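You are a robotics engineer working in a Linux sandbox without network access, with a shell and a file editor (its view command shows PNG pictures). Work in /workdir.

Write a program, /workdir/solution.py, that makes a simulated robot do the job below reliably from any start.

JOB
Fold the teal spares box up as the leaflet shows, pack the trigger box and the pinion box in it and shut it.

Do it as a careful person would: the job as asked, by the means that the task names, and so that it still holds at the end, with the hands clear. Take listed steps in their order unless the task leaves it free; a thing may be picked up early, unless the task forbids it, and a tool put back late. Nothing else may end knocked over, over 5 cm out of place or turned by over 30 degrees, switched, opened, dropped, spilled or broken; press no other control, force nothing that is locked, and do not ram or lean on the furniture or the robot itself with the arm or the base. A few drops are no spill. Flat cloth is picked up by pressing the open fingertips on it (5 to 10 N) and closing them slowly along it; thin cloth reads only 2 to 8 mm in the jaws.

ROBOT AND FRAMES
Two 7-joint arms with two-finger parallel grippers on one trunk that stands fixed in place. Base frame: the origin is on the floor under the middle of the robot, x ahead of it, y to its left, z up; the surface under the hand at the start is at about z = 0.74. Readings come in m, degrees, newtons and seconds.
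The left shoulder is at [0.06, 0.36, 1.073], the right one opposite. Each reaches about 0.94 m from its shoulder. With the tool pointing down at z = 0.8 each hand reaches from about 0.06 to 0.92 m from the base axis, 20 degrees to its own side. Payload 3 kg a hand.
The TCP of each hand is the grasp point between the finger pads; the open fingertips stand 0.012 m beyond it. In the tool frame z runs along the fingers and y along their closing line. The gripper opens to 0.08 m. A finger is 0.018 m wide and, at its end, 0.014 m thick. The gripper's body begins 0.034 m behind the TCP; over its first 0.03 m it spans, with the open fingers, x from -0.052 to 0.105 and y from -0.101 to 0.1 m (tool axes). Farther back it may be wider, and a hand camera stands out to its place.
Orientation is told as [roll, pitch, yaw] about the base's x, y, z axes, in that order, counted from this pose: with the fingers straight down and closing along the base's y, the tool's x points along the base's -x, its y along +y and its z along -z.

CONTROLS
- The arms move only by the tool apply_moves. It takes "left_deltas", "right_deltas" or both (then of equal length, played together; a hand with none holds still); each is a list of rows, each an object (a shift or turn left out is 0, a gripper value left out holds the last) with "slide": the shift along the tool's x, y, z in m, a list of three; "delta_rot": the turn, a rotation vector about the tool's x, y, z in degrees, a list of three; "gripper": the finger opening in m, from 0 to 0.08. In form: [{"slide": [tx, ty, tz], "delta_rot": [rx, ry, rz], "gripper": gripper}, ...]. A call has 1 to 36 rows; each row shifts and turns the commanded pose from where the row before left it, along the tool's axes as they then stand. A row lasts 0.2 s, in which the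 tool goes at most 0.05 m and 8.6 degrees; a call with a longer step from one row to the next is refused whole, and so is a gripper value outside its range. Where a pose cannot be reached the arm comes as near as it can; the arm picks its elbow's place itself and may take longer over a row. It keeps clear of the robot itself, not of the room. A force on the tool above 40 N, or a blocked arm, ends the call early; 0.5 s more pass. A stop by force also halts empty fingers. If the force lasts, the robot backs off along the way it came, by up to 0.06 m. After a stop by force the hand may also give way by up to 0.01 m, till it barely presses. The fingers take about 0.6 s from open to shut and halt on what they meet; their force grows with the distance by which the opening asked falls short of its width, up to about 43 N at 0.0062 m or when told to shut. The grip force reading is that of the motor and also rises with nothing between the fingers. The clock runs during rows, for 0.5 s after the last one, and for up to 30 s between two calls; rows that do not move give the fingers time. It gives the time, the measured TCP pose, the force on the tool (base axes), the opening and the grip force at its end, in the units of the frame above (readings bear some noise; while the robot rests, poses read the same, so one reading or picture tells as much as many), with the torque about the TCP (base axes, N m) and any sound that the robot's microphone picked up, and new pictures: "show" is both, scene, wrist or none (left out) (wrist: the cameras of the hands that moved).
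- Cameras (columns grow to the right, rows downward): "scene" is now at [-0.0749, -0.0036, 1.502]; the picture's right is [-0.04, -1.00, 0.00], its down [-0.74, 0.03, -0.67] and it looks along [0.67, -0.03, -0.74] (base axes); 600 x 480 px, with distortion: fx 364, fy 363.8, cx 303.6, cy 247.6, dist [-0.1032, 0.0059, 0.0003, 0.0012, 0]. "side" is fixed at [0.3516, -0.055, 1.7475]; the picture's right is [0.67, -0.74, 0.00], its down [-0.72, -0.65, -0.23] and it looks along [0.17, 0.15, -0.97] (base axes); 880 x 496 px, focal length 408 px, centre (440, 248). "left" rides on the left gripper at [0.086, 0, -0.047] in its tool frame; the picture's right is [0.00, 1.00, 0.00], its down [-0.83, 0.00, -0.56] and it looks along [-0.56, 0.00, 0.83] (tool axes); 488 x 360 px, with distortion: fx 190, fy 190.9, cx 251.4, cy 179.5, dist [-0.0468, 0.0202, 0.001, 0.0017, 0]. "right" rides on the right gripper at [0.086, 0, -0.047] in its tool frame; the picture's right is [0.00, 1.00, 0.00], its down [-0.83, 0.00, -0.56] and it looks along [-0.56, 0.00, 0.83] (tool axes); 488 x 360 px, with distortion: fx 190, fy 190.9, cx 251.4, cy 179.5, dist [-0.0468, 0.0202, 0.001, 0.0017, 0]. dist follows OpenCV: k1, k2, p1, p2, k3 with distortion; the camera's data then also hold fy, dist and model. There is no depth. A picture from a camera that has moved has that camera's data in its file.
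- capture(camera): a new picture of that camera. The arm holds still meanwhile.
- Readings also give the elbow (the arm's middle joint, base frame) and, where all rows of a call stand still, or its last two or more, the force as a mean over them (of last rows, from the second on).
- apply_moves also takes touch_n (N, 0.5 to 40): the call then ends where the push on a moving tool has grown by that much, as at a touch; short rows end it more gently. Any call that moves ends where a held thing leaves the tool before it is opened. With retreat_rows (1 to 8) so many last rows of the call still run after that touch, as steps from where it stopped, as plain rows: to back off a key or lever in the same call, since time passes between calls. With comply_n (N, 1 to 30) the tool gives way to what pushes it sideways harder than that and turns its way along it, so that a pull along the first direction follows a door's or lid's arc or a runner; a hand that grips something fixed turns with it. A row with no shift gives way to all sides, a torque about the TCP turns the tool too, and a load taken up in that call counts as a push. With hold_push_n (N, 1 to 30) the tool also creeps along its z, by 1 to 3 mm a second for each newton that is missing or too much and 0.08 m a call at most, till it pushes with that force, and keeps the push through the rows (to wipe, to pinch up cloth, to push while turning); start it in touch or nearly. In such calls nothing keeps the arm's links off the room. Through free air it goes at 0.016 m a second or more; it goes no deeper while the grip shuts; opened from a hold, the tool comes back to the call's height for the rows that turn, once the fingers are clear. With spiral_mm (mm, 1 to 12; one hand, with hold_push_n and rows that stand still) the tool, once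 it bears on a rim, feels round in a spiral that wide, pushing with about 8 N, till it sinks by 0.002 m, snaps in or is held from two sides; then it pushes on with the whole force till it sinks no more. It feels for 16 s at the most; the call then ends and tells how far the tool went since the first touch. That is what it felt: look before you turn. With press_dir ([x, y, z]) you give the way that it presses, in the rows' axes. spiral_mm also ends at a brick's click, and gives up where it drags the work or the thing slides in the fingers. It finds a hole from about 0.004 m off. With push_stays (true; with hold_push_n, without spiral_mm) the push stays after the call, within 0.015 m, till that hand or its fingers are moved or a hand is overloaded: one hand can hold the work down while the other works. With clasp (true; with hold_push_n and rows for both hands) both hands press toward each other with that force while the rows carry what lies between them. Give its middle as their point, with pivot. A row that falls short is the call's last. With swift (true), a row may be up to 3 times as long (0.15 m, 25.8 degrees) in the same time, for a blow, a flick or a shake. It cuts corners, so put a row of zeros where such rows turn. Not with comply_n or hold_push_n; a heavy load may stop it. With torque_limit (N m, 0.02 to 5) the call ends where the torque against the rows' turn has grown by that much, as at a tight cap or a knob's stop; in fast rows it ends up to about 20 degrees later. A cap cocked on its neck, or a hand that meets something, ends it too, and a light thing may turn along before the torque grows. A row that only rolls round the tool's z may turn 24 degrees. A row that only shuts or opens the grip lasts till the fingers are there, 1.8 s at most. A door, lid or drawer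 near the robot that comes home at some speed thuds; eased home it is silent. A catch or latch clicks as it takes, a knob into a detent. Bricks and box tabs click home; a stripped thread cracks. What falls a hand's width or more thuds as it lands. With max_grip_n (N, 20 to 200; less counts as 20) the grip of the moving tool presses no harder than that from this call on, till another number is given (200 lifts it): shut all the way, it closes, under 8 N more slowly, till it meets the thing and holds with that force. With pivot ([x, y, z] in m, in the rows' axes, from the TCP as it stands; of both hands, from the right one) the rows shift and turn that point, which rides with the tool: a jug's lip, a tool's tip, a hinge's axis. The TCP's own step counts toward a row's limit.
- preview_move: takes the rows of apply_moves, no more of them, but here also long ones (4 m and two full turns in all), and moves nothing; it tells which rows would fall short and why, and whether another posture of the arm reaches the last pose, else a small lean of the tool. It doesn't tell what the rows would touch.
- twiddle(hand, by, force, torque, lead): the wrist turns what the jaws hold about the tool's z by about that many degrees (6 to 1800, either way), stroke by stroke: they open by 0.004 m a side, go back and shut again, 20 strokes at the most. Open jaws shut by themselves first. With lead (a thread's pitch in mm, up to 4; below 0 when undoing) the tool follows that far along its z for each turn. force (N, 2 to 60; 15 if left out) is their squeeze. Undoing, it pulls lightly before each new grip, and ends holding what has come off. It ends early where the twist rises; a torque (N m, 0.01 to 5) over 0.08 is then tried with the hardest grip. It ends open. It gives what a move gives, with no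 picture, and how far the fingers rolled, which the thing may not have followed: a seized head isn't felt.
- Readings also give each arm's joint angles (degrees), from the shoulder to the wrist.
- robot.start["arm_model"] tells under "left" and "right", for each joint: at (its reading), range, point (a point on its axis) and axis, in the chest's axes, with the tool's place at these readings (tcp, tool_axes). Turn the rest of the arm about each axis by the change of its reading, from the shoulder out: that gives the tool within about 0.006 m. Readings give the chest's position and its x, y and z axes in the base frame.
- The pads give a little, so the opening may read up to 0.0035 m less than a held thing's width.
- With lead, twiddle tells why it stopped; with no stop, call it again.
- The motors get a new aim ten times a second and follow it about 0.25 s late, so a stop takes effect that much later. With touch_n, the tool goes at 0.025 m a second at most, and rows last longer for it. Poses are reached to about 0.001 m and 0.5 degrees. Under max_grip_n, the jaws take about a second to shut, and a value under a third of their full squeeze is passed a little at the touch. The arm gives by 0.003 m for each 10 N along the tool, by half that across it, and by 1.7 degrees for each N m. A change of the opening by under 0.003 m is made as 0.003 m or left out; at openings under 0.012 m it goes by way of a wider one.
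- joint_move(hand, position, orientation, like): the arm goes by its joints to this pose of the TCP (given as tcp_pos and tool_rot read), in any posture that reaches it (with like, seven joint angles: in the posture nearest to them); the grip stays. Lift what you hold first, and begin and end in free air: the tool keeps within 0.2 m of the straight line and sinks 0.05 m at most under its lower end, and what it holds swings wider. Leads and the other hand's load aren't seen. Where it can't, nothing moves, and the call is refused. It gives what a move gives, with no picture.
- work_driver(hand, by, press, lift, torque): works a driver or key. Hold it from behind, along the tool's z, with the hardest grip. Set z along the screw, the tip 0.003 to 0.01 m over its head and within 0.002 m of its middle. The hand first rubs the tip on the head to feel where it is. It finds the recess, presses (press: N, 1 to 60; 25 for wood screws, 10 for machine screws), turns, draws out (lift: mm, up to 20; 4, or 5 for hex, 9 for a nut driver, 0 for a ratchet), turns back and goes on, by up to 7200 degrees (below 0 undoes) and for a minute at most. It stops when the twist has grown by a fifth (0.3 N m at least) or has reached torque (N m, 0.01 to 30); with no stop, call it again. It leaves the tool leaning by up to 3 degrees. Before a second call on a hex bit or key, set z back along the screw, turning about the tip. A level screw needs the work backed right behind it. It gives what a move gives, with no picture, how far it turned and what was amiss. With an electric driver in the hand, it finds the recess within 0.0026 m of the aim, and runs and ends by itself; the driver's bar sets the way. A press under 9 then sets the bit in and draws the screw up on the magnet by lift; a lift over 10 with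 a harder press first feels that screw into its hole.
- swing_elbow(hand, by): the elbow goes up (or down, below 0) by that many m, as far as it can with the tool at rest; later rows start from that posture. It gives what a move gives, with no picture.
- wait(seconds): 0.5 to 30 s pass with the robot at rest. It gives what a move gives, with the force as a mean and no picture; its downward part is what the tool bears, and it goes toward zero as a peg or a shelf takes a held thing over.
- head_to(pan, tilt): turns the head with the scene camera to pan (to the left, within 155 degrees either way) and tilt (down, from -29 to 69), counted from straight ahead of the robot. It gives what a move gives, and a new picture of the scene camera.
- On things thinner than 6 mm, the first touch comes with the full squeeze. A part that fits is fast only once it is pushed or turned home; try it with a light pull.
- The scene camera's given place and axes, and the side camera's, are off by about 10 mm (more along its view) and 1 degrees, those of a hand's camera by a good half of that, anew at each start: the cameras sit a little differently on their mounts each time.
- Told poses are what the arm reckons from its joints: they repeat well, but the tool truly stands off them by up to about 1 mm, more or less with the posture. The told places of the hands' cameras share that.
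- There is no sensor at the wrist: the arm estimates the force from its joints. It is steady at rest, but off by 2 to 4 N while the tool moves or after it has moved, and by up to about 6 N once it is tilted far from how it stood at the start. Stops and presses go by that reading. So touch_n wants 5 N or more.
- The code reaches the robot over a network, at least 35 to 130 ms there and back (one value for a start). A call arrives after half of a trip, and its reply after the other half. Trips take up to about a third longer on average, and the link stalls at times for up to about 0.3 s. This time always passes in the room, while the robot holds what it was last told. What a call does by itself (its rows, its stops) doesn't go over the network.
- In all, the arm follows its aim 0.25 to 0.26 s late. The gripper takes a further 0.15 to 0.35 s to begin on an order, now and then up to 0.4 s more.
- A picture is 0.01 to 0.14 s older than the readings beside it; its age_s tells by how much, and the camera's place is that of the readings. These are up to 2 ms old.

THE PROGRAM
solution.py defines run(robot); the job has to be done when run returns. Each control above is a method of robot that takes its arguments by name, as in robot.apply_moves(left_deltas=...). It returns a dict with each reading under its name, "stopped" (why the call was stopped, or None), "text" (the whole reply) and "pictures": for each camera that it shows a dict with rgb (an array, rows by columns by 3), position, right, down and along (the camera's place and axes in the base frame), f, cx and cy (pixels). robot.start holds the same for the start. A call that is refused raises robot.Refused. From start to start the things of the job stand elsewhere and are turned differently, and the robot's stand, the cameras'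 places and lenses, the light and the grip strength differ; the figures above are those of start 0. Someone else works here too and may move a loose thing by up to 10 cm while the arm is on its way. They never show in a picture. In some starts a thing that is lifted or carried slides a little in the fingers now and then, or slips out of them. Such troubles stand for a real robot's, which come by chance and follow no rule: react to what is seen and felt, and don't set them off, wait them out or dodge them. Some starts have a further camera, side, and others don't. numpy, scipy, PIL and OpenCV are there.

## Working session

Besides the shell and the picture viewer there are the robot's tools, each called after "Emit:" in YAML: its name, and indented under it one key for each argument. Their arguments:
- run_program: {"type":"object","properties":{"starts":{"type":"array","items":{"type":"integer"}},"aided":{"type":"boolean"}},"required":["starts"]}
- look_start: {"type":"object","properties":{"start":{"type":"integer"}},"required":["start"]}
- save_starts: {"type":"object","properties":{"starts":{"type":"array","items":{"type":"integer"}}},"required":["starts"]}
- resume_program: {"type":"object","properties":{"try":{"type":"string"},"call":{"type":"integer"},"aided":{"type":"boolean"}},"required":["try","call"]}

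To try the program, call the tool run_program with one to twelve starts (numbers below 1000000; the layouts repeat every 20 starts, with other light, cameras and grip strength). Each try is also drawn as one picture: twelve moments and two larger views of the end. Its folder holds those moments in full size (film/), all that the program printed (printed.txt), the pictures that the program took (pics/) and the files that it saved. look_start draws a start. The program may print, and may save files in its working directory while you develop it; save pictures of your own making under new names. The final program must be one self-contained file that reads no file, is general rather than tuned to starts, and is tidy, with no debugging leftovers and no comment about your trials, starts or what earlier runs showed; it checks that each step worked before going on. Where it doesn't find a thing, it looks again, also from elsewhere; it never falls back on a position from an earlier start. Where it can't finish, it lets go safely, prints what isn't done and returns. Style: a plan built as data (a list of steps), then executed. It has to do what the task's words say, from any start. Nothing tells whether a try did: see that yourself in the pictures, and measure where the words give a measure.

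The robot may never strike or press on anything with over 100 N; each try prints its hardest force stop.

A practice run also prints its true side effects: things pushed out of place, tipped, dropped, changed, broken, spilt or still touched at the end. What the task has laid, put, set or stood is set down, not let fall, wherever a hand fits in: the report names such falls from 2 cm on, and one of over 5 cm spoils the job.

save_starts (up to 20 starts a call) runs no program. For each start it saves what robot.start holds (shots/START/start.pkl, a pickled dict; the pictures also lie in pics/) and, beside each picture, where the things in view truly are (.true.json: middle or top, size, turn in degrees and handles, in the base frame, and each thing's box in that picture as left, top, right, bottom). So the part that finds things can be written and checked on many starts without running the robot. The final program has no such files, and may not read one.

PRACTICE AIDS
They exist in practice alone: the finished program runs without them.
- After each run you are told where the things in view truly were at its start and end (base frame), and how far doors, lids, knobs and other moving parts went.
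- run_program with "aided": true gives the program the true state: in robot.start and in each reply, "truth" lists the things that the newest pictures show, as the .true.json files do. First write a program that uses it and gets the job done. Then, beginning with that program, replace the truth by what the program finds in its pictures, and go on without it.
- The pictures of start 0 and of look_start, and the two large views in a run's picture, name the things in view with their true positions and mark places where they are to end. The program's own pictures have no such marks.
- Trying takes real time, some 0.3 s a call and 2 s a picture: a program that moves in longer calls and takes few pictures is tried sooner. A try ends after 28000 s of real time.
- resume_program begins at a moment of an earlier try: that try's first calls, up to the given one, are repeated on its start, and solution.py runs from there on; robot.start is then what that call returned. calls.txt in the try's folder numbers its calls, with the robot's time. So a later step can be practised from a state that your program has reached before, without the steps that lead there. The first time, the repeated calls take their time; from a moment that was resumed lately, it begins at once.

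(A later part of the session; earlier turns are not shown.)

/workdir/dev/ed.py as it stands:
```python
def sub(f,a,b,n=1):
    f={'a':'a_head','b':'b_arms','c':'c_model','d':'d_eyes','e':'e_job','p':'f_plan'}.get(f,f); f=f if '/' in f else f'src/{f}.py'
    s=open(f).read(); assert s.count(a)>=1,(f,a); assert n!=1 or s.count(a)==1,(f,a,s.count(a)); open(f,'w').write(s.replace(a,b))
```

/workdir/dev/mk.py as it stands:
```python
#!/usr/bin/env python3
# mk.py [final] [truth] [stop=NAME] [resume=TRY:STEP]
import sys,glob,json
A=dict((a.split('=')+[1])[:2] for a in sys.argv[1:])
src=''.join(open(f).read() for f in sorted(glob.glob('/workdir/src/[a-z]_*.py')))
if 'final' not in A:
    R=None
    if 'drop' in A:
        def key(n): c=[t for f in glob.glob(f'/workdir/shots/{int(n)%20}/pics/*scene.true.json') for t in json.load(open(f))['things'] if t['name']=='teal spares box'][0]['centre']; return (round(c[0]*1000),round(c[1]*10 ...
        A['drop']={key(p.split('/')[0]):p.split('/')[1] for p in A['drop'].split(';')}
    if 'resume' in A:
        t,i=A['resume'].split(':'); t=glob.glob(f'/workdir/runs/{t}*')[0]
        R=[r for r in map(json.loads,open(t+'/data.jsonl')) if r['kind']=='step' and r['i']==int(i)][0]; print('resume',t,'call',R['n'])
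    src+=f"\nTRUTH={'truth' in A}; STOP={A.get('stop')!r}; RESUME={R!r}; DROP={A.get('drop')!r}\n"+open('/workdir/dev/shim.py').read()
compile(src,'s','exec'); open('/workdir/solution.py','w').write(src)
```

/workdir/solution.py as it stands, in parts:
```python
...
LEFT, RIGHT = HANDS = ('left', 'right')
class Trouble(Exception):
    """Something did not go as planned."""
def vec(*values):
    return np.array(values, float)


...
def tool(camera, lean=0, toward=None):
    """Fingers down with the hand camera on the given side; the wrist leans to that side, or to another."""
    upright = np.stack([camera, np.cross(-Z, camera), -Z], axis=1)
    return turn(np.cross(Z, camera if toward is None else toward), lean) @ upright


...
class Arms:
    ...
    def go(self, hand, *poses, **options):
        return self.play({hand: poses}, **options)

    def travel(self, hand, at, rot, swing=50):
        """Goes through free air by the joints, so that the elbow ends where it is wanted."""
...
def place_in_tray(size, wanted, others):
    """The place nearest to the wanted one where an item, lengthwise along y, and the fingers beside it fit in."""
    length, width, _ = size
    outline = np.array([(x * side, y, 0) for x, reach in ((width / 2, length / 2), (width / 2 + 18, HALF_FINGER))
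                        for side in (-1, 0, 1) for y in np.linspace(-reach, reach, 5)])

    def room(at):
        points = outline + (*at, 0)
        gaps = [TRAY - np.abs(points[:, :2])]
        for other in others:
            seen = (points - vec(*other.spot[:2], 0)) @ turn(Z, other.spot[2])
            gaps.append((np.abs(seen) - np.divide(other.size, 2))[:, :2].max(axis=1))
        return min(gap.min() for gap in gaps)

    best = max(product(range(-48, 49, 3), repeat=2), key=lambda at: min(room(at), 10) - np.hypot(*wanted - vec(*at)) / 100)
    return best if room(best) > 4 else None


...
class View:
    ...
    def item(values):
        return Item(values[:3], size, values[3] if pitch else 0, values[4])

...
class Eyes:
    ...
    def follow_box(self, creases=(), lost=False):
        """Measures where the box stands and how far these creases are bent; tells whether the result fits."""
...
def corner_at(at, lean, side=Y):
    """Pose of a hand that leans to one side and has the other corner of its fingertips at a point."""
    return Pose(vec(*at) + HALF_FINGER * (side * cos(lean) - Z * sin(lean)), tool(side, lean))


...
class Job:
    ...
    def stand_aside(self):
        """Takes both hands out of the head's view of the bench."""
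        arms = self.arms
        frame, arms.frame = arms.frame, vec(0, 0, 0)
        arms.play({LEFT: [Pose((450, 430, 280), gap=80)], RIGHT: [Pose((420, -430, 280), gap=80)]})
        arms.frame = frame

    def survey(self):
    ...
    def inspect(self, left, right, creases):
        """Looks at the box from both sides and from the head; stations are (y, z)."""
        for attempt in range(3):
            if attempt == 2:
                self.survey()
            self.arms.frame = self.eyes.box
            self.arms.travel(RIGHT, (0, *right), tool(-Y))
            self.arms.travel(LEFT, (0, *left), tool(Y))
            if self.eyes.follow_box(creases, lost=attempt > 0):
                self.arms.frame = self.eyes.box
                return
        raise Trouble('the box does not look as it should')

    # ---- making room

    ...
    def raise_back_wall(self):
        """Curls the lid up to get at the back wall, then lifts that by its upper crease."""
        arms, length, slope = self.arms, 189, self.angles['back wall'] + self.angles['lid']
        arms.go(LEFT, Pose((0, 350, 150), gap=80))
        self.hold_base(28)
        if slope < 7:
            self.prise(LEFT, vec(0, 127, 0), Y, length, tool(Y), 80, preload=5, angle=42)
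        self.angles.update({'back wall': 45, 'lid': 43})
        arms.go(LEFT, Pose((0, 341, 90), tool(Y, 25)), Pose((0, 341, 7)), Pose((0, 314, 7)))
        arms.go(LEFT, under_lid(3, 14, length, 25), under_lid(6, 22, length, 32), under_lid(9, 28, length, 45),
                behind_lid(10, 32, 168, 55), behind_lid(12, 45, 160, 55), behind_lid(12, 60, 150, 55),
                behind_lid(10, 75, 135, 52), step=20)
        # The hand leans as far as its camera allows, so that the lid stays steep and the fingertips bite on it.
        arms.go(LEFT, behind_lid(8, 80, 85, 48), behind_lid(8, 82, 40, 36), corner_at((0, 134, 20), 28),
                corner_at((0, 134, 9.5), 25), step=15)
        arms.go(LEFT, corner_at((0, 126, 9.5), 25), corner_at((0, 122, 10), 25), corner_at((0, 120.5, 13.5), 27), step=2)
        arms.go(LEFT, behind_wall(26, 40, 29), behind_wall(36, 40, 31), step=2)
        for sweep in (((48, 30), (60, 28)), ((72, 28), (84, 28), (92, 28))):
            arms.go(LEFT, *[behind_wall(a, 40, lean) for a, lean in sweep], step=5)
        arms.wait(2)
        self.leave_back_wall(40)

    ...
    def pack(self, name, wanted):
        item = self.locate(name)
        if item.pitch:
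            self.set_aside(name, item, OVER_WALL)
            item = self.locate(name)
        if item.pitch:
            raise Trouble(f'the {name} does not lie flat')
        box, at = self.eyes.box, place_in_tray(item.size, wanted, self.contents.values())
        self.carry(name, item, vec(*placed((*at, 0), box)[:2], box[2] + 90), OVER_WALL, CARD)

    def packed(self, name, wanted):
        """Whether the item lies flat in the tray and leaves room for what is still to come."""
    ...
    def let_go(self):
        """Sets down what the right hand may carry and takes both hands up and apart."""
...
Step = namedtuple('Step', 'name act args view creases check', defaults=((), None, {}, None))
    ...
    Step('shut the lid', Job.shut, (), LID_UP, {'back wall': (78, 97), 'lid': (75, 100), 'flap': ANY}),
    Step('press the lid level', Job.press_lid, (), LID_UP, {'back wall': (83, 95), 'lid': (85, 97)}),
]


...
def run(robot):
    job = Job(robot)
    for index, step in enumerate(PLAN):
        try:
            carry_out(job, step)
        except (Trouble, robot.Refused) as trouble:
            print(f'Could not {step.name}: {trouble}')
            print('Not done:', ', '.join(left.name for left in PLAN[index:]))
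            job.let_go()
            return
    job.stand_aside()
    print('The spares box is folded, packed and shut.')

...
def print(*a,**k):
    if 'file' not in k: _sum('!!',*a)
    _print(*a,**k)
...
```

```bash
cd /workdir && cat > /tmp/e.py <<'E'
exec(open('dev/ed.py').read())
sub('e','''        for attempt in range(3):
            if attempt == 2:
                self.survey()
            self.arms.frame = self.eyes.box
            self.arms.travel(RIGHT, (0, *right), tool(-Y))
            self.arms.travel(LEFT, (0, *left), tool(Y))
            if self.eyes.follow_box(creases, lost=attempt > 0):
''','''        for attempt in range(3):
            if attempt == 2:
                self.survey()
            self.arms.frame = self.eyes.box
            try:
                self.arms.travel(RIGHT, (0, *right), tool(-Y))
                self.arms.travel(LEFT, (0, *left), tool(Y))
            except (Trouble, self.robot.Refused):
                self.let_go()
                continue
            if self.eyes.follow_box(creases, lost=attempt > 0):
''')
sub('e','''        box, at = self.eyes.box, place_in_tray(item.size, wanted, self.contents.values())
''','''        box, at = self.eyes.box, place_in_tray(item.size, wanted, self.contents.values())
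        if at is None:
            raise Trouble(f'there is no room for the {name}')
''')
sub('c','''    best = max(product(range(-48, 49, 3), repeat=2), key=lambda at: min(room(at), 10) - np.hypot(*wanted - vec(*at)) / 100)
    return best if room(best) > 4 else None
''','''    places = [at for at in product(range(-48, 49, 3), repeat=2) if room(at) > 4]
    return max(places, key=lambda at: min(room(at), 10) - np.linalg.norm(vec(*at) - wanted) / 100, default=None)
''')
sub('p',''''lid': (85, 97)}),
]''',''''lid': (85, 97)}),
    Step('take the hands clear', Job.stand_aside),
]''')
sub('p','''        except (Trouble, robot.Refused) as trouble:
            print(f'Could not''','''        except Exception as trouble:
            print(f'Could not''')
sub('p','''    job.stand_aside()
    print(''','''    print(''')
E
python3 /tmp/e.py; python3 dev/mk.py final; awk 'length>120{print FILENAME": "FNR": "length}' solution.py; python3 -m pyflakes solution.py 2>&1 | head -3; python3 - <<'E'
import ast,re,collections
s=open('/workdir/solution.py').read(); t=ast.parse(s)
names=[n.name for n in ast.walk(t) if isinstance(n,(ast.FunctionDef,ast.ClassDef))]+[x.id for n in t.body if isinstance(n,ast.Assign) for tg in n.targets for x in ast.walk(tg) if isinstance(x,ast.Name)]+[a.name for n in t.body if isinstance(n,(ast.Import,ast.ImportFrom)) for a in n.names]
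print([n for n in names if len(re.findall(r'\b'+n+r'\b',s))<2])
for f in ast.walk(t):
    if isinstance(f,ast.FunctionDef):
        st={x.id for x in ast.walk(f) if isinstance(x,ast.Name) and isinstance(x.ctx,ast.Store)}|{a.arg for a in f.args.args}
        ld={x.id for x in ast.walk(f) if isinstance(x,ast.Name) and isinstance(x.ctx,ast.Load)}
        if st-ld-{'_','self'}: print(f.name,st-ld)
print(len(s.splitlines()))
E
grep -n "#" solution.py | cut -c1-150
```

```text
solution.py: 1124: 121
python3.13: No module named pyflakes
['run', 'numpy']
1380
55:# ---------------------------------------------------------------- moving the hands
57:TIP = 12          # how far the fingertips stand beyond the TCP
58:HALF_FINGER = 9   # half the width of a finger
113:        self.unsure = set()    # hands whose aim the robot has changed by itself, at a stop or in a push
239:# ---------------------------------------------------------------- the things of the job
243:TRAY = vec(88, 73)    # half its inner width and depth
285:Item = namedtuple('Item', 'spot size pitch z')    # tipped by `pitch` about its second axis, with its middle at z
372:# ---------------------------------------------------------------- seeing
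374:TEAL = 0.2    # least (green - red) / (green + red) of the card
375:CELL = 4      # of the top view
379:BENCH_FACE = 4    # cells of the top view that the bench's front face takes up
382:SOLID = {'trigger box': 0.5, 'pinion box': 0.78}    # least share of its hull that an item's patch fills
383:MISFIT = 1.35          # beyond which a patch is not the item
384:TIPPED_DOUBT = 0.15    # added to the misfit of a pose that is not flat
559:        self.fallen = set()    # items that may no longer lie flat
692:        if abs(item.pitch) > 75:    # it has fallen over the front wall, so its top faces away from that
740:# ---------------------------------------------------------------- the work
742:GRIP_HEIGHT = 7    # of the fingertips over an item's bottom, which keeps the palm above the walls
791:    # ---- looking
824:                with suppress(self.robot.Refused):    # a station out of reach is left out
849:    # ---- making room
893:    # ---- folding
911:        # Where the card has slid, it has taken the holding hand along.
994:                # The finger rises on its way, which keeps the ear's lower corner off the card under it.
1075:            # Leaning sideways brings the palm down on the wall's top, which sends the tabs into their slots.
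1121:        # The hand leans as far as its camera allows, so that the lid stays steep and the fingertips bite on it.
1193:    # ---- carrying the part boxes
1303:# ---------------------------------------------------------------- the plan
1305:# A step is done when its creases stand within their ranges, or when its check, given the same arguments, holds.
1308:# Where the left and the right hand look from after a step, as (y, z).
```

```bash
cd /workdir && sed -n 1124p solution.py && cat > /tmp/e.py <<'E'
exec(open('dev/ed.py').read())
sub('e','''        arms.go(LEFT, corner_at((0, 126, 9.5), 25), corner_at((0, 122, 10), 25), corner_at((0, 120.5, 13.5), 27), step=2)
''','''        arms.go(LEFT, corner_at((0, 126, 9.5), 25), corner_at((0, 122, 10), 25), corner_at((0, 120.5, 13.5), 27),
                step=2)
''')
E
python3 /tmp/e.py; python3 dev/mk.py final; awk 'length>120' solution.py; grep -c "open(\|json\|truth" solution.py; mkdir -p old/src_079 && cp src/*.py old/src_079/; md5sum solution.py
```

```text
        arms.go(LEFT, corner_at((0, 126, 9.5), 25), corner_at((0, 122, 10), 25), corner_at((0, 120.5, 13.5), 27), step=2)
0
1a27088a1d120762179512c990baa58c  solution.py
```

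Emit:
run_program:
  starts: [31,32,35,37,40,44,48,53,54,56,58,59]

```text
start 31: the program ran to its end; ended at 800 s after 458 calls; force stops 0; side effects: none; picture: runs/082_start31/film.png
truly, at the start (base frame, m): teal spares box middle [0.509, 0.162, 0.741], turned -5.0 degrees; trigger box middle [0.479, -0.106, 0.754], turned 168.0 degrees; teal spares box inside top [0.509, 0.163, 0.743], turned -5.0 degrees; pinion box middle [0.619, -0.172, 0.756], turned 55.0 degrees; teal spares box right back ear middle [0.631, 0.255, 0.741], turned to 0.0 degrees (shut 90.0, open 0.0); teal spares box back wall middle [0.518, 0.266, 0.741], turned to -0.0 degrees (shut 90.0, open 0.0); teal spares box right lid wing middle [0.631, 0.358, 0.741], turned to 0.0 degrees (shut 90.0, open 0.0); teal spares box lid middle [0.527, 0.364, 0.741], turned to 0.0 degrees (shut 90.0, open 0.0); teal spares box right side middle [0.623, 0.152, 0.741], turned to 0.0 degrees (shut 90.0, open 0.0); teal spares box left back ear middle [0.404, 0.275, 0.741], turned to 0.0 degrees (shut 90.0, open 0.0); teal spares box lid flap middle [0.535, 0.458, 0.741], turned to 0.0 degrees (shut 90.0, open 0.0); teal spares box left lid wing middle [0.423, 0.376, 0.741], turned to 0.0 degrees (shut 90.0, open 0.0); teal spares box left side middle [0.395, 0.172, 0.741], turned to 0.0 degrees (shut 90.0, open 0.0); teal spares box front wall middle [0.5, 0.058, 0.741], turned to -0.0 degrees (shut 90.0, open 0.0); teal spares box right front ear middle [0.613, 0.045, 0.741], turned to -0.0 degrees (shut 90.0, open 0.0); teal spares box wall top middle [0.498, 0.032, 0.741], turned to -0.0 degrees (shut 90.0, open 0.0)
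truly, at the end (base frame, m): teal spares box middle [0.514, 0.083, 0.741], turned 11.0 degrees; trigger box middle [0.544, 0.112, 0.757], turned -79.0 degrees; teal spares box inside top [0.514, 0.085, 0.743], turned 11.0 degrees; pinion box middle [0.486, 0.047, 0.759], turned 101.0 degrees; red gasket middle [0.606, -0.541, 0.751], turned -81.0 degrees; teal spares box back wall middle [0.498, 0.165, 0.764], turned to 87.2 degrees (shut 90.0, open 0.0); teal spares box right back ear middle [0.564, 0.173, 0.764], turned to 89.4 degrees (shut 90.0, open 0.0); teal spares box left back ear middle [0.434, 0.148, 0.764], turned to 89.4 degrees (shut 90.0, open 0.0); teal spares box lid middle [0.513, 0.09, 0.786], turned to 92.8 degrees (shut 90.0, open 0.0); brass ring gear middle [0.629, -0.686, 0.745], turned -91.0 degrees; teal spares box left lid wing middle [0.428, 0.071, 0.769], turned to 90.9 degrees (shut 90.0, open 0.0); teal spacer ring middle [0.76, -0.517, 0.744], turned -87.0 degrees
truly, parts that move: teal spares box right back ear turns from 90 (shut) to 0 (open) degrees: 0 at the start, -50.9 to 144.6 on the way, 89.4 at the end; teal spares box back wall turns from 90 (shut) to 0 (open) degrees: -0 at the start, -0.1 to 90.5 on the way, 87.2 at the end; teal spares box right lid wing turns from 90 (shut) to 0 (open) degrees: 0 at the start, 0 to 156.3 on the way, 92 at the end; teal spares box lid turns from 90 (shut) to 0 (open) degrees: 0 at the start, -0.2 to 93 on the way, 92.8 at the end; teal spares box right side turns from 90 (shut) to 0 (open) degrees: 0 at the start, 0 to 152.2 on the way, 89.8 at the end; teal spares box left back ear turns from 90 (shut) to 0 (open) degrees: 0 at the start, -49.5 to 144.7 on the way, 89.4 at the end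; teal spares box lid flap turns from 90 (shut) to 0 (open) degrees: 0 at the start, 0 to 112 on the way, 85.3 at the end; teal spares box left lid wing turns from 90 (shut) to 0 (open) degrees: 0 at the start, 0 to 153.8 on the way, 90.9 at the end
The spares box is folded, packed and shut.

start 32: the program ran to its end; ended at 769 s after 460 calls; force stops 0; side effects: none; picture: runs/082_start32/film.png
truly, at the start (base frame, m): teal spares box middle [0.48, 0.099, 0.741], turned 9.0 degrees; trigger box middle [0.498, -0.173, 0.754], turned -168.0 degrees; teal spares box inside top [0.48, 0.101, 0.743], turned 9.0 degrees; pinion box middle [0.648, -0.093, 0.756], turned -38.0 degrees; box leaflet middle [0.77, 0.354, 0.873], turned -70.0 degrees; teal spares box right lid wing middle [0.549, 0.32, 0.741], turned to 0.0 degrees (shut 90.0, open 0.0); teal spares box right back ear middle [0.575, 0.22, 0.741], turned to 0.0 degrees (shut 90.0, open 0.0); teal spares box inner wall middle [0.505, -0.054, 0.741], turned to 0.0 degrees (shut 90.0, open 0.0); teal spares box wall top middle [0.501, -0.029, 0.741], turned to -0.0 degrees (shut 90.0, open 0.0); red gasket middle [0.556, -0.441, 0.751], turned -81.0 degrees; teal spares box lid middle [0.447, 0.3, 0.741], turned to 0.0 degrees (shut 90.0, open 0.0); teal spares box back wall middle [0.463, 0.202, 0.741], turned to -0.0 degrees (shut 90.0, open 0.0); teal spares box right side middle [0.593, 0.118, 0.741], turned to 0.0 degrees (shut 90.0, open 0.0); teal spares box front wall middle [0.497, -0.004, 0.741], turned to -0.0 degrees (shut 90.0, open 0.0); teal spares box left front ear middle [0.385, -0.025, 0.741], turned to -0.0 degrees (shut 90.0, open 0.0); teal spares box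 lid flap middle [0.432, 0.393, 0.741], turned to 0.0 degrees (shut 90.0, open 0.0)
truly, at the end (base frame, m): teal spares box middle [0.513, 0.084, 0.741], turned 10.0 degrees; trigger box middle [0.542, 0.112, 0.757], turned -80.0 degrees; teal spares box inside top [0.512, 0.085, 0.743], turned 10.0 degrees; pinion box middle [0.483, 0.049, 0.759], turned 100.0 degrees; red gasket middle [0.556, -0.441, 0.751], turned -81.0 degrees; brass ring gear middle [0.579, -0.586, 0.745], turned -91.0 degrees; teal spares box back wall middle [0.499, 0.165, 0.764], turned to 87.2 degrees (shut 90.0, open 0.0); box leaflet middle [0.77, 0.354, 0.873], turned -70.0 degrees; teal spares box left back ear middle [0.434, 0.15, 0.764], turned to 89.4 degrees (shut 90.0, open 0.0); teal spares box right back ear middle [0.565, 0.172, 0.764], turned to 89.3 degrees (shut 90.0, open 0.0); teal spacer ring middle [0.709, -0.418, 0.744], turned -87.0 degrees; teal spares box lid middle [0.511, 0.091, 0.786], turned to 92.9 degrees (shut 90.0, open 0.0); thick ring gear middle [0.727, -0.56, 0.748], turned -73.0 degrees; teal spares box left lid wing middle [0.426, 0.073, 0.769], turned to 90.2 degrees (shut 90.0, open 0.0); teal spares box right lid wing middle [0.598, 0.102, 0.769], turned to 89.9 degrees (shut 90.0, open 0.0)
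truly, parts that move: teal spares box right lid wing turns from 90 (shut) to 0 (open) degrees: 0 at the start, 0 to 152.9 on the way, 89.9 at the end; teal spares box right back ear turns from 90 (shut) to 0 (open) degrees: 0 at the start, -47.9 to 142.5 on the way, 89.3 at the end; teal spares box inner wall turns from 90 (shut) to 0 (open) degrees: 0 at the start, 0 to 109.1 on the way, 89.2 at the end; teal spares box wall top turns from 90 (shut) to 0 (open) degrees: -0 at the start, -0 to 97.5 on the way, 91.3 at the end; teal spares box lid turns from 90 (shut) to 0 (open) degrees: 0 at the start, -0.2 to 93 on the way, 92.9 at the end; teal spares box back wall turns from 90 (shut) to 0 (open) degrees: -0 at the start, -0.1 to 90.5 on the way, 87.2 at the end; teal spares box right side turns from 90 (shut) to 0 (open) degrees: 0 at the start, 0 to 151.5 on the way, 89.4 at the end; teal spares box front wall turns from 90 (shut) to 0 (open) degrees: -0 at the start, -0.1 to 90.7 on the way, 89.4 at the end
The spares box is folded, packed and shut.

start 35: the program ran to its end; ended at 872 s after 512 calls; force stops 3, the hardest at 40 N; side effects: none; picture: runs/082_start35/film.png
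truly, at the start (base frame, m): teal spares box middle [0.504, 0.052, 0.741], turned 13.0 degrees; trigger box middle [0.594, -0.252, 0.754], turned -151.0 degrees; teal spares box inside top [0.504, 0.054, 0.743], turned 13.0 degrees; pinion box middle [0.418, -0.226, 0.756], turned 70.0 degrees; box leaflet middle [0.796, 0.127, 0.873], turned -79.0 degrees; teal spares box right side middle [0.615, 0.078, 0.741], turned to 0.0 degrees (shut 90.0, open 0.0); teal spares box right back ear middle [0.591, 0.179, 0.741], turned to 0.0 degrees (shut 90.0, open 0.0); teal spares box right front ear middle [0.64, -0.025, 0.741], turned to -0.0 degrees (shut 90.0, open 0.0); teal spares box right lid wing middle [0.558, 0.277, 0.741], turned to 0.0 degrees (shut 90.0, open 0.0); teal spares box back wall middle [0.48, 0.153, 0.741], turned to -0.0 degrees (shut 90.0, open 0.0); teal spares box inner wall middle [0.54, -0.099, 0.741], turned to 0.0 degrees (shut 90.0, open 0.0); teal spares box front wall middle [0.529, -0.05, 0.741], turned to -0.0 degrees (shut 90.0, open 0.0); red gasket middle [0.556, -0.591, 0.751], turned -81.0 degrees; teal spares box lid middle [0.457, 0.25, 0.741], turned to 0.0 degrees (shut 90.0, open 0.0); teal spares box wall top middle [0.535, -0.075, 0.741], turned to -0.0 degrees (shut 90.0, open 0.0); teal spacer ring middle [0.71, -0.567, 0.744], turned -87.0 degrees
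truly, at the end (base frame, m): teal spares box middle [0.504, 0.08, 0.741], turned 10.0 degrees; trigger box middle [0.532, 0.108, 0.757], turned -80.0 degrees; teal spares box inside top [0.503, 0.082, 0.743], turned 10.0 degrees; pinion box middle [0.47, 0.046, 0.759], turned 101.0 degrees; red gasket middle [0.556, -0.591, 0.751], turned -81.0 degrees; teal spares box back wall middle [0.489, 0.162, 0.764], turned to 87.2 degrees (shut 90.0, open 0.0); teal spares box right back ear middle [0.555, 0.169, 0.764], turned to 89.3 degrees (shut 90.0, open 0.0); teal spares box left back ear middle [0.424, 0.146, 0.764], turned to 89.4 degrees (shut 90.0, open 0.0); teal spares box lid middle [0.502, 0.087, 0.786], turned to 92.9 degrees (shut 90.0, open 0.0); teal spacer ring middle [0.71, -0.567, 0.744], turned -87.0 degrees; teal spares box right lid wing middle [0.588, 0.1, 0.769], turned to 92.7 degrees (shut 90.0, open 0.0); brass ring gear middle [0.579, -0.736, 0.745], turned -91.0 degrees; teal spares box left lid wing middle [0.417, 0.069, 0.769], turned to 90.8 degrees (shut 90.0, open 0.0)
truly, parts that move: teal spares box right side turns from 90 (shut) to 0 (open) degrees: 0 at the start, 0 to 149.6 on the way, 89.4 at the end; teal spares box right back ear turns from 90 (shut) to 0 (open) degrees: 0 at the start, -40.4 to 140.1 on the way, 89.3 at the end; teal spares box right front ear turns from 90 (shut) to 0 (open) degrees: -0 at the start, -40.4 to 142.9 on the way, 89.6 at the end; teal spares box right lid wing turns from 90 (shut) to 0 (open) degrees: 0 at the start, 0 to 157.7 on the way, 92.7 at the end; teal spares box back wall turns from 90 (shut) to 0 (open) degrees: -0 at the start, -0.1 to 90.5 on the way, 87.2 at the end; teal spares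 box inner wall turns from 90 (shut) to 0 (open) degrees: 0 at the start, 0 to 107.9 on the way, 89.1 at the end; teal spares box front wall turns from 90 (shut) to 0 (open) degrees: -0 at the start, -0.1 to 90.9 on the way, 89.4 at the end; teal spares box lid turns from 90 (shut) to 0 (open) degrees: 0 at the start, -0.2 to 93 on the way, 92.9 at the end
fold the far side: stopped in row 4 (right hand): the force on the tool passed its limit at 40 N (the readings are from after the stop); the commanded pose is now the measured one
fold the far side: stopped in row 4 (right hand): the force on the tool passed its limit at 40 N (the readings are from after the stop); the commanded pose is now the measured one
fold the flap: stopped in row 8 (left hand): the force on the tool passed its limit at 40 N (the readings are from after the stop); the commanded pose is now the measured one
The spares box is folded, packed and shut.

start 37: the program ran to its end; ended at 860 s after 508 calls; force stops 2, the hardest at 41 N; side effects: none; picture: runs/082_start37/film.png
truly, at the start (base frame, m): teal spares box middle [0.575, 0.183, 0.741], turned 33.0 degrees; trigger box middle [0.709, -0.16, 0.754], turned 6.0 degrees; teal spares box inside top [0.574, 0.185, 0.743], turned 33.0 degrees; pinion box middle [0.591, -0.108, 0.756], turned -32.0 degrees; teal spares box right back ear middle [0.614, 0.332, 0.741], turned to 0.0 degrees (shut 90.0, open 0.0); teal spares box back wall middle [0.518, 0.271, 0.741], turned to -0.0 degrees (shut 90.0, open 0.0); teal spares box right side middle [0.671, 0.245, 0.741], turned to 0.0 degrees (shut 90.0, open 0.0); teal spares box right lid wing middle [0.55, 0.413, 0.741], turned to 0.0 degrees (shut 90.0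, open 0.0); teal spares box lid middle [0.464, 0.354, 0.741], turned to -0.0 degrees (shut 90.0, open 0.0); teal spares box left back ear middle [0.423, 0.209, 0.741], turned to 0.0 degrees (shut 90.0, open 0.0); teal spares box left lid wing middle [0.375, 0.3, 0.741], turned to 0.0 degrees (shut 90.0, open 0.0); teal spares box left side middle [0.479, 0.121, 0.741], turned to 0.0 degrees (shut 90.0, open 0.0); teal spares box lid flap middle [0.413, 0.434, 0.741], turned to 0.0 degrees (shut 90.0, open 0.0); teal spares box right front ear middle [0.728, 0.155, 0.741], turned to -0.0 degrees (shut 90.0, open 0.0); teal spares box front wall middle [0.631, 0.096, 0.741], turned to -0.0 degrees (shut 90.0, open 0.0); teal spares box wall top middle [0.645, 0.074, 0.741], turned to -0.0 degrees (shut 90.0, open 0.0)
truly, at the end (base frame, m): teal spares box middle [0.613, 0.08, 0.741], turned 11.0 degrees; trigger box middle [0.644, 0.109, 0.757], turned 101.0 degrees; teal spares box inside top [0.613, 0.081, 0.743], turned 11.0 degrees; pinion box middle [0.584, 0.045, 0.759], turned 101.0 degrees; red gasket middle [0.706, -0.491, 0.751], turned -81.0 degrees; teal spares box left back ear middle [0.534, 0.145, 0.764], turned to 89.3 degrees (shut 90.0, open 0.0); teal spares box back wall middle [0.598, 0.161, 0.764], turned to 87.2 degrees (shut 90.0, open 0.0)
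truly, parts that move: teal spares box right back ear turns from 90 (shut) to 0 (open) degrees: 0 at the start, -33.9 to 139.2 on the way, 89.8 at the end; teal spares box back wall turns from 90 (shut) to 0 (open) degrees: -0 at the start, -2 to 89.9 on the way, 87.2 at the end; teal spares box right side turns from 90 (shut) to 0 (open) degrees: 0 at the start, 0 to 148 on the way, 89.1 at the end; teal spares box right lid wing turns from 90 (shut) to 0 (open) degrees: 0 at the start, 0 to 152.7 on the way, 89.9 at the end; teal spares box lid turns from 90 (shut) to 0 (open) degrees: -0 at the start, -0.2 to 92.9 on the way, 92.7 at the end; teal spares box left back ear turns from 90 (shut) to 0 (open) degrees: 0 at the start, -49.2 to 146.2 on the way, 89.3 at the end; teal spares box left lid wing turns from 90 (shut) to 0 (open) degrees: 0 at the start, 0 to 152.7 on the way, 90.1 at the end; teal spares box left side turns from 90 (shut) to 0 (open) degrees: 0 at the start, 0 to 151.8 on the way, 89.1 at the end
roll the inner wall over: stopped in row 3 (right hand): the force on the tool passed its limit at 40 N (the readings are from after the stop); the commanded pose is now the measured one
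roll the inner wall over: stopped in row 3 (right hand): the force on the tool passed its limit at 41 N (the readings are from after the stop); the commanded pose is now the measured one
The spares box is folded, packed and shut.

start 40: the program ran to its end; ended at 771 s after 458 calls; force stops 0; side effects: none; picture: runs/082_start40/film.png
truly, at the start (base frame, m): teal spares box middle [0.639, 0.081, 0.741], turned 34.0 degrees; trigger box middle [0.681, -0.219, 0.754], turned 104.0 degrees; teal spares box inside top [0.638, 0.083, 0.743], turned 34.0 degrees; pinion box middle [0.541, -0.186, 0.756], turned -83.0 degrees; teal spares box left front ear middle [0.603, -0.071, 0.741], turned to -0.0 degrees (shut 90.0, open 0.0); teal spares box lid middle [0.526, 0.251, 0.741], turned to 0.0 degrees (shut 90.0, open 0.0); teal spares box left side middle [0.544, 0.018, 0.741], turned to 0.0 degrees (shut 90.0, open 0.0); teal spares box back wall middle [0.581, 0.168, 0.741], turned to -0.0 degrees (shut 90.0, open 0.0); teal spares box right lid wing middle [0.611, 0.311, 0.741], turned to 0.0 degrees (shut 90.0, open 0.0); teal spares box lid flap middle [0.474, 0.329, 0.741], turned to 0.0 degrees (shut 90.0, open 0.0); teal spares box right back ear middle [0.676, 0.231, 0.741], turned to 0.0 degrees (shut 90.0, open 0.0); teal spares box left lid wing middle [0.438, 0.195, 0.741], turned to 0.0 degrees (shut 90.0, open 0.0); teal spares box inner wall middle [0.725, -0.048, 0.741], turned to 0.0 degrees (shut 90.0, open 0.0); teal spares box wall top middle [0.711, -0.027, 0.741], turned to -0.0 degrees (shut 90.0, open 0.0); teal spares box front wall middle [0.697, -0.005, 0.741], turned to -0.0 degrees (shut 90.0, open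 0.0); teal spares box left back ear middle [0.486, 0.105, 0.741], turned to 0.0 degrees (shut 90.0, open 0.0)
truly, at the end (base frame, m): teal spares box middle [0.566, 0.083, 0.741], turned 9.0 degrees; trigger box middle [0.596, 0.111, 0.757], turned 100.0 degrees; teal spares box inside top [0.566, 0.085, 0.743], turned 9.0 degrees; pinion box middle [0.533, 0.048, 0.759], turned -81.0 degrees; red gasket middle [0.656, -0.541, 0.751], turned -81.0 degrees; teal spares box left back ear middle [0.488, 0.15, 0.764], turned to 89.4 degrees (shut 90.0, open 0.0); teal spares box back wall middle [0.552, 0.165, 0.764], turned to 87.2 degrees (shut 90.0, open 0.0); teal spares box right back ear middle [0.619, 0.171, 0.764], turned to 89.3 degrees (shut 90.0, open 0.0); teal spares box lid middle [0.565, 0.09, 0.786], turned to 92.8 degrees (shut 90.0, open 0.0); teal spares box left lid wing middle [0.479, 0.073, 0.769], turned to 89.7 degrees (shut 90.0, open 0.0)
truly, parts that move: teal spares box left front ear turns from 90 (shut) to 0 (open) degrees: -0 at the start, -49.3 to 146 on the way, 89.6 at the end; teal spares box lid turns from 90 (shut) to 0 (open) degrees: 0 at the start, -0.2 to 93 on the way, 92.8 at the end; teal spares box left side turns from 90 (shut) to 0 (open) degrees: 0 at the start, 0 to 151.8 on the way, 89.8 at the end; teal spares box back wall turns from 90 (shut) to 0 (open) degrees: -0 at the start, -0.1 to 90.5 on the way, 87.2 at the end; teal spares box right lid wing turns from 90 (shut) to 0 (open) degrees: 0 at the start, 0 to 152.9 on the way, 89.8 at the end; teal spares box lid flap turns from 90 (shut) to 0 (open) degrees: 0 at the start, -0.1 to 111.4 on the way, 86 at the end; teal spares box right back ear turns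 from 90 (shut) to 0 (open) degrees: 0 at the start, -32.4 to 139.5 on the way, 89.3 at the end; teal spares box left lid wing turns from 90 (shut) to 0 (open) degrees: 0 at the start, 0 to 152.5 on the way, 89.7 at the end
pack the trigger box: the trigger box is not in the jaws
The spares box is folded, packed and shut.

start 44: the program ran to its end; ended at 781 s after 477 calls; force stops 0; side effects: none; picture: runs/082_start44/film.png
truly, at the start (base frame, m): teal spares box middle [0.438, 0.151, 0.741], turned -6.0 degrees; trigger box middle [0.652, -0.145, 0.754], turned 145.0 degrees; teal spares box inside top [0.438, 0.153, 0.743], turned -6.0 degrees; pinion box middle [0.555, -0.101, 0.756], turned 27.0 degrees; teal spares box right lid wing middle [0.564, 0.345, 0.741], turned to 0.0 degrees (shut 90.0, open 0.0); teal spares box lid middle [0.46, 0.353, 0.741], turned to 0.0 degrees (shut 90.0, open 0.0); teal spares box right back ear middle [0.562, 0.242, 0.741], turned to 0.0 degrees (shut 90.0, open 0.0); teal spares box back wall middle [0.449, 0.255, 0.741], turned to -0.0 degrees (shut 90.0, open 0.0); teal spares box lid flap middle [0.47, 0.447, 0.741], turned to 0.0 degrees (shut 90.0, open 0.0); box leaflet middle [0.773, 0.304, 0.873], turned -70.0 degrees; teal spares box right front ear middle [0.539, 0.032, 0.741], turned to -0.0 degrees (shut 90.0, open 0.0); teal spares box left lid wing middle [0.357, 0.368, 0.741], turned to 0.0 degrees (shut 90.0, open 0.0); teal spares box right side middle [0.551, 0.139, 0.741], turned to 0.0 degrees (shut 90.0, open 0.0); teal spares box left back ear middle [0.336, 0.267, 0.741], turned to 0.0 degrees (shut 90.0, open 0.0); teal spares box inner wall middle [0.421,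 -0.004, 0.741], turned to 0.0 degrees (shut 90.0, open 0.0); teal spares box wall top middle [0.423, 0.022, 0.741], turned to -0.0 degrees (shut 90.0, open 0.0)
truly, at the end (base frame, m): teal spares box middle [0.504, 0.084, 0.741], turned 10.0 degrees; trigger box middle [0.533, 0.112, 0.757], turned -79.0 degrees; teal spares box inside top [0.504, 0.085, 0.743], turned 10.0 degrees; pinion box middle [0.475, 0.048, 0.759], turned 100.0 degrees; red gasket middle [0.556, -0.541, 0.751], turned -81.0 degrees; teal spares box back wall middle [0.489, 0.165, 0.764], turned to 87.2 degrees (shut 90.0, open 0.0); teal spares box right back ear middle [0.555, 0.173, 0.764], turned to 89.3 degrees (shut 90.0, open 0.0); teal spares box left back ear middle [0.425, 0.149, 0.764], turned to 89.4 degrees (shut 90.0, open 0.0); box leaflet middle [0.773, 0.304, 0.873], turned -70.0 degrees; teal spacer ring middle [0.71, -0.517, 0.744], turned -87.0 degrees; brass ring gear middle [0.579, -0.686, 0.745], turned -91.0 degrees; teal spares box lid middle [0.503, 0.091, 0.786], turned to 92.9 degrees (shut 90.0, open 0.0); teal spares box right lid wing middle [0.588, 0.103, 0.769], turned to 92.0 degrees (shut 90.0, open 0.0); teal spares box left lid wing middle [0.418, 0.072, 0.769], turned to 90.4 degrees (shut 90.0, open 0.0); teal spares box right side middle [0.594, 0.1, 0.764], turned to 89.4 degrees (shut 90.0, open 0.0)
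truly, parts that move: teal spares box right lid wing turns from 90 (shut) to 0 (open) degrees: 0 at the start, 0 to 156.8 on the way, 92 at the end; teal spares box lid turns from 90 (shut) to 0 (open) degrees: 0 at the start, -0.2 to 93 on the way, 92.9 at the end; teal spares box right back ear turns from 90 (shut) to 0 (open) degrees: 0 at the start, -48.1 to 142.9 on the way, 89.3 at the end; teal spares box back wall turns from 90 (shut) to 0 (open) degrees: -0 at the start, -0.1 to 90.6 on the way, 87.2 at the end; teal spares box lid flap turns from 90 (shut) to 0 (open) degrees: 0 at the start, -0.1 to 112.1 on the way, 85.1 at the end; teal spares box right front ear turns from 90 (shut) to 0 (open) degrees: -0 at the start, -48.1 to 140.7 on the way, 89.6 at the end; teal spares box left lid wing turns from 90 (shut) to 0 (open) degrees: 0 at the start, 0 to 154 on the way, 90.4 at the end; teal spares box right side turns from 90 (shut) to 0 (open) degrees: 0 at the start, 0 to 151.5 on the way, 89.4 at the end
The spares box is folded, packed and shut.

start 48: the program ran to its end; ended at 776 s after 461 calls; force stops 0; side effects: none; picture: runs/082_start48/film.png
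truly, at the start (base frame, m): teal spares box middle [0.447, 0.072, 0.741], turned -11.0 degrees; trigger box middle [0.687, -0.098, 0.754], turned -43.0 degrees; teal spares box inside top [0.448, 0.074, 0.743], turned -11.0 degrees; pinion box middle [0.533, -0.199, 0.756], turned -24.0 degrees; box leaflet middle [0.792, 0.195, 0.873], turned -66.0 degrees; teal spares box right back ear middle [0.579, 0.152, 0.741], turned to 0.0 degrees (shut 90.0, open 0.0); teal spares box right lid wing middle [0.589, 0.255, 0.741], turned to 0.0 degrees (shut 90.0, open 0.0); teal spares box right side middle [0.559, 0.051, 0.741], turned to 0.0 degrees (shut 90.0, open 0.0); teal spares box back wall middle [0.467, 0.175, 0.741], turned to -0.0 degrees (shut 90.0, open 0.0); teal spares box lid middle [0.486, 0.272, 0.741], turned to 0.0 degrees (shut 90.0, open 0.0); teal spares box lid flap middle [0.504, 0.365, 0.741], turned to 0.0 degrees (shut 90.0, open 0.0); teal spares box right front ear middle [0.539, -0.054, 0.741], turned to -0.0 degrees (shut 90.0, open 0.0); red gasket middle [0.556, -0.541, 0.751], turned -81.0 degrees; teal spares box left lid wing middle [0.384, 0.295, 0.741], turned to 0.0 degrees (shut 90.0, open 0.0); teal spacer ring middle [0.71, -0.517, 0.744], turned -87.0 degrees; teal spares box left back ear middle [0.355, 0.196, 0.741], turned to 0.0 degrees (shut 90.0, open 0.0)
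truly, at the end (base frame, m): teal spares box middle [0.492, 0.083, 0.741], turned 15.0 degrees; trigger box middle [0.518, 0.114, 0.757], turned 105.0 degrees; teal spares box inside top [0.492, 0.084, 0.743], turned 15.0 degrees; pinion box middle [0.465, 0.046, 0.759], turned 105.0 degrees; red gasket middle [0.556, -0.541, 0.751], turned -81.0 degrees; teal spares box back wall middle [0.471, 0.163, 0.764], turned to 87.2 degrees (shut 90.0, open 0.0); teal spares box right back ear middle [0.537, 0.175, 0.764], turned to 89.3 degrees (shut 90.0, open 0.0); teal spares box left back ear middle [0.408, 0.142, 0.764], turned to 89.4 degrees (shut 90.0, open 0.0); teal spacer ring middle [0.71, -0.517, 0.744], turned -87.0 degrees; brass ring gear middle [0.579, -0.686, 0.745], turned -91.0 degrees; teal spares box lid middle [0.49, 0.09, 0.786], turned to 92.9 degrees (shut 90.0, open 0.0); teal spares box right lid wing middle [0.575, 0.109, 0.769], turned to 90.5 degrees (shut 90.0, open 0.0); teal spares box right side middle [0.581, 0.106, 0.764], turned to 89.3 degrees (shut 90.0, open 0.0)
truly, parts that move: teal spares box right back ear turns from 90 (shut) to 0 (open) degrees: 0 at the start, -44.2 to 140.7 on the way, 89.3 at the end; teal spares box right lid wing turns from 90 (shut) to 0 (open) degrees: 0 at the start, 0 to 153.8 on the way, 90.5 at the end; teal spares box right side turns from 90 (shut) to 0 (open) degrees: 0 at the start, 0 to 150.5 on the way, 89.3 at the end; teal spares box back wall turns from 90 (shut) to 0 (open) degrees: -0 at the start, -0.1 to 90.5 on the way, 87.2 at the end; teal spares box lid turns from 90 (shut) to 0 (open) degrees: 0 at the start, -0.2 to 92.9 on the way, 92.9 at the end; teal spares box lid flap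 turns from 90 (shut) to 0 (open) degrees: 0 at the start, -0.1 to 112.5 on the way, 85.7 at the end; teal spares box right front ear turns from 90 (shut) to 0 (open) degrees: -0 at the start, -44.2 to 140.3 on the way, 89.6 at the end; teal spares box left lid wing turns from 90 (shut) to 0 (open) degrees: 0 at the start, 0 to 152.8 on the way, 90 at the end
The spares box is folded, packed and shut.

start 53: the program ran to its end; ended at 840 s after 496 calls; force stops 0; side effects: none; picture: runs/082_start53/film.png
truly, at the start (base frame, m): teal spares box middle [0.518, 0.062, 0.741], turned 1.0 degrees; trigger box middle [0.41, -0.211, 0.754], turned 143.0 degrees; teal spares box inside top [0.517, 0.064, 0.743], turned 1.0 degrees; pinion box middle [0.589, -0.161, 0.756], turned 9.0 degrees; teal spares box right back ear middle [0.63, 0.168, 0.741], turned to 0.0 degrees (shut 90.0, open 0.0); teal spares box right side middle [0.632, 0.064, 0.741], turned to 0.0 degrees (shut 90.0, open 0.0); box leaflet middle [0.805, 0.134, 0.873], turned -84.0 degrees; teal spares box back wall middle [0.516, 0.166, 0.741], turned to -0.0 degrees (shut 90.0, open 0.0); teal spares box right lid wing middle [0.618, 0.27, 0.741], turned to 0.0 degrees (shut 90.0, open 0.0); teal spares box lid middle [0.514, 0.265, 0.741], turned to 0.0 degrees (shut 90.0, open 0.0); teal spares box right front ear middle [0.633, -0.043, 0.741], turned to -0.0 degrees (shut 90.0, open 0.0); teal spares box front wall middle [0.519, -0.042, 0.741], turned to -0.0 degrees (shut 90.0, open 0.0); teal spares box left back ear middle [0.402, 0.163, 0.741], turned to 0.0 degrees (shut 90.0, open 0.0); teal spares box left side middle [0.403, 0.06, 0.741], turned to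 0.0 degrees (shut 90.0, open 0.0); teal spares box wall top middle [0.52, -0.068, 0.741], turned to -0.0 degrees (shut 90.0, open 0.0); teal spares box left lid wing middle [0.41, 0.266, 0.741], turned to 0.0 degrees (shut 90.0, open 0.0)
truly, at the end (base frame, m): teal spares box middle [0.513, 0.081, 0.741], turned 9.0 degrees; trigger box middle [0.541, 0.11, 0.757], turned -81.0 degrees; teal spares box inside top [0.512, 0.083, 0.743], turned 9.0 degrees; pinion box middle [0.485, 0.043, 0.759], turned 99.0 degrees; red gasket middle [0.556, -0.591, 0.751], turned -81.0 degrees; teal spares box back wall middle [0.5, 0.163, 0.764], turned to 87.2 degrees (shut 90.0, open 0.0); teal spares box left back ear middle [0.436, 0.149, 0.764], turned to 89.4 degrees (shut 90.0, open 0.0); teal spacer ring middle [0.71, -0.567, 0.744], turned -87.0 degrees; teal spares box lid middle [0.512, 0.088, 0.786], turned to 92.8 degrees (shut 90.0, open 0.0); brass ring gear middle [0.579, -0.736, 0.745], turned -91.0 degrees; teal spares box left lid wing middle [0.427, 0.072, 0.769], turned to 92.2 degrees (shut 90.0, open 0.0)
truly, parts that move: teal spares box right back ear turns from 90 (shut) to 0 (open) degrees: 0 at the start, -37.5 to 141.2 on the way, 89.3 at the end; teal spares box right side turns from 90 (shut) to 0 (open) degrees: 0 at the start, 0 to 148.9 on the way, 89.4 at the end; teal spares box back wall turns from 90 (shut) to 0 (open) degrees: -0 at the start, -0.1 to 90.5 on the way, 87.2 at the end; teal spares box right lid wing turns from 90 (shut) to 0 (open) degrees: 0 at the start, 0 to 154 on the way, 90.6 at the end; teal spares box lid turns from 90 (shut) to 0 (open) degrees: 0 at the start, -0.2 to 93 on the way, 92.8 at the end; teal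 spares box right front ear turns from 90 (shut) to 0 (open) degrees: -0 at the start, -37.6 to 141.4 on the way, 89.6 at the end; teal spares box front wall turns from 90 (shut) to 0 (open) degrees: -0 at the start, -0.1 to 90.8 on the way, 89.4 at the end; teal spares box left back ear turns from 90 (shut) to 0 (open) degrees: 0 at the start, -49.8 to 147.4 on the way, 89.4 at the end
pack the trigger box: the trigger box is not in the jaws
pack the pinion box: the pinion box is not in the jaws
The spares box is folded, packed and shut.

start 54: the program ran to its end; ended at 758 s after 436 calls; force stops 0; side effects: none; picture: runs/082_start54/film.png
truly, at the start (base frame, m): teal spares box middle [0.518, 0.091, 0.741], turned 9.0 degrees; trigger box middle [0.633, -0.313, 0.754], turned -109.0 degrees; teal spares box inside top [0.518, 0.093, 0.743], turned 9.0 degrees; pinion box middle [0.617, -0.157, 0.756], turned -104.0 degrees; teal spares box right lid wing middle [0.588, 0.311, 0.741], turned to 0.0 degrees (shut 90.0, open 0.0); teal spares box right back ear middle [0.614, 0.212, 0.741], turned to 0.0 degrees (shut 90.0, open 0.0); teal spares box inner wall middle [0.543, -0.063, 0.741], turned to 0.0 degrees (shut 90.0, open 0.0); teal spares box wall top middle [0.539, -0.038, 0.741], turned to -0.0 degrees (shut 90.0, open 0.0); teal spares box left front ear middle [0.423, -0.033, 0.741], turned to -0.0 degrees (shut 90.0, open 0.0); teal spares box lid middle [0.486, 0.292, 0.741], turned to 0.0 degrees (shut 90.0, open 0.0); teal spares box back wall middle [0.502, 0.194, 0.741], turned to -0.0 degrees (shut 90.0, open 0.0); teal spares box front wall middle [0.535, -0.012, 0.741], turned to -0.0 degrees (shut 90.0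, open 0.0); teal spares box right side middle [0.631, 0.109, 0.741], turned to 0.0 degrees (shut 90.0, open 0.0); teal spares box lid flap middle [0.471, 0.385, 0.741], turned to 0.0 degrees (shut 90.0, open 0.0); box leaflet middle [0.853, 0.113, 0.873], turned -71.0 degrees; teal spares box right front ear middle [0.648, 0.004, 0.741], turned to -0.0 degrees (shut 90.0, open 0.0)
truly, at the end (base frame, m): teal spares box middle [0.513, 0.082, 0.741], turned 9.0 degrees; teal spares box inside top [0.512, 0.084, 0.743], turned 9.0 degrees; pinion box middle [0.484, 0.048, 0.759], turned -80.0 degrees; red gasket middle [0.606, -0.591, 0.751], turned -81.0 degrees; teal spares box back wall middle [0.499, 0.164, 0.764], turned to 87.2 degrees (shut 90.0, open 0.0); teal spares box left back ear middle [0.435, 0.149, 0.764], turned to 89.4 degrees (shut 90.0, open 0.0); teal spares box right back ear middle [0.565, 0.171, 0.764], turned to 89.3 degrees (shut 90.0, open 0.0); teal spares box lid middle [0.512, 0.09, 0.786], turned to 92.9 degrees (shut 90.0, open 0.0); teal spares box left lid wing middle [0.426, 0.073, 0.769], turned to 90.4 degrees (shut 90.0, open 0.0); teal spares box right lid wing middle [0.598, 0.101, 0.769], turned to 90.1 degrees (shut 90.0, open 0.0)
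truly, parts that move: teal spares box right lid wing turns from 90 (shut) to 0 (open) degrees: 0 at the start, 0 to 152.8 on the way, 90.1 at the end; teal spares box right back ear turns from 90 (shut) to 0 (open) degrees: 0 at the start, -42.7 to 143.1 on the way, 89.3 at the end; teal spares box inner wall turns from 90 (shut) to 0 (open) degrees: 0 at the start, 0 to 108.9 on the way, 89.3 at the end; teal spares box wall top turns from 90 (shut) to 0 (open) degrees: -0 at the start, -0 to 97.7 on the way, 91.2 at the end; teal spares box left front ear turns from 90 (shut) to 0 (open) degrees: -0 at the start, -49.3 to 143.6 on the way, 89.6 at the end; teal spares box lid turns from 90 (shut) to 0 (open) degrees: 0 at the start, -0.2 to 93 on the way, 92.9 at the end; teal spares box back wall turns from 90 (shut) to 0 (open) degrees: -0 at the start, -0.1 to 90.5 on the way, 87.2 at the end; teal spares box front wall turns from 90 (shut) to 0 (open) degrees: -0 at the start, -0.1 to 90.8 on the way, 89.4 at the end
The spares box is folded, packed and shut.

start 56: the program ran to its end; ended at 765 s after 459 calls; force stops 0; side effects: none; picture: runs/082_start56/film.png
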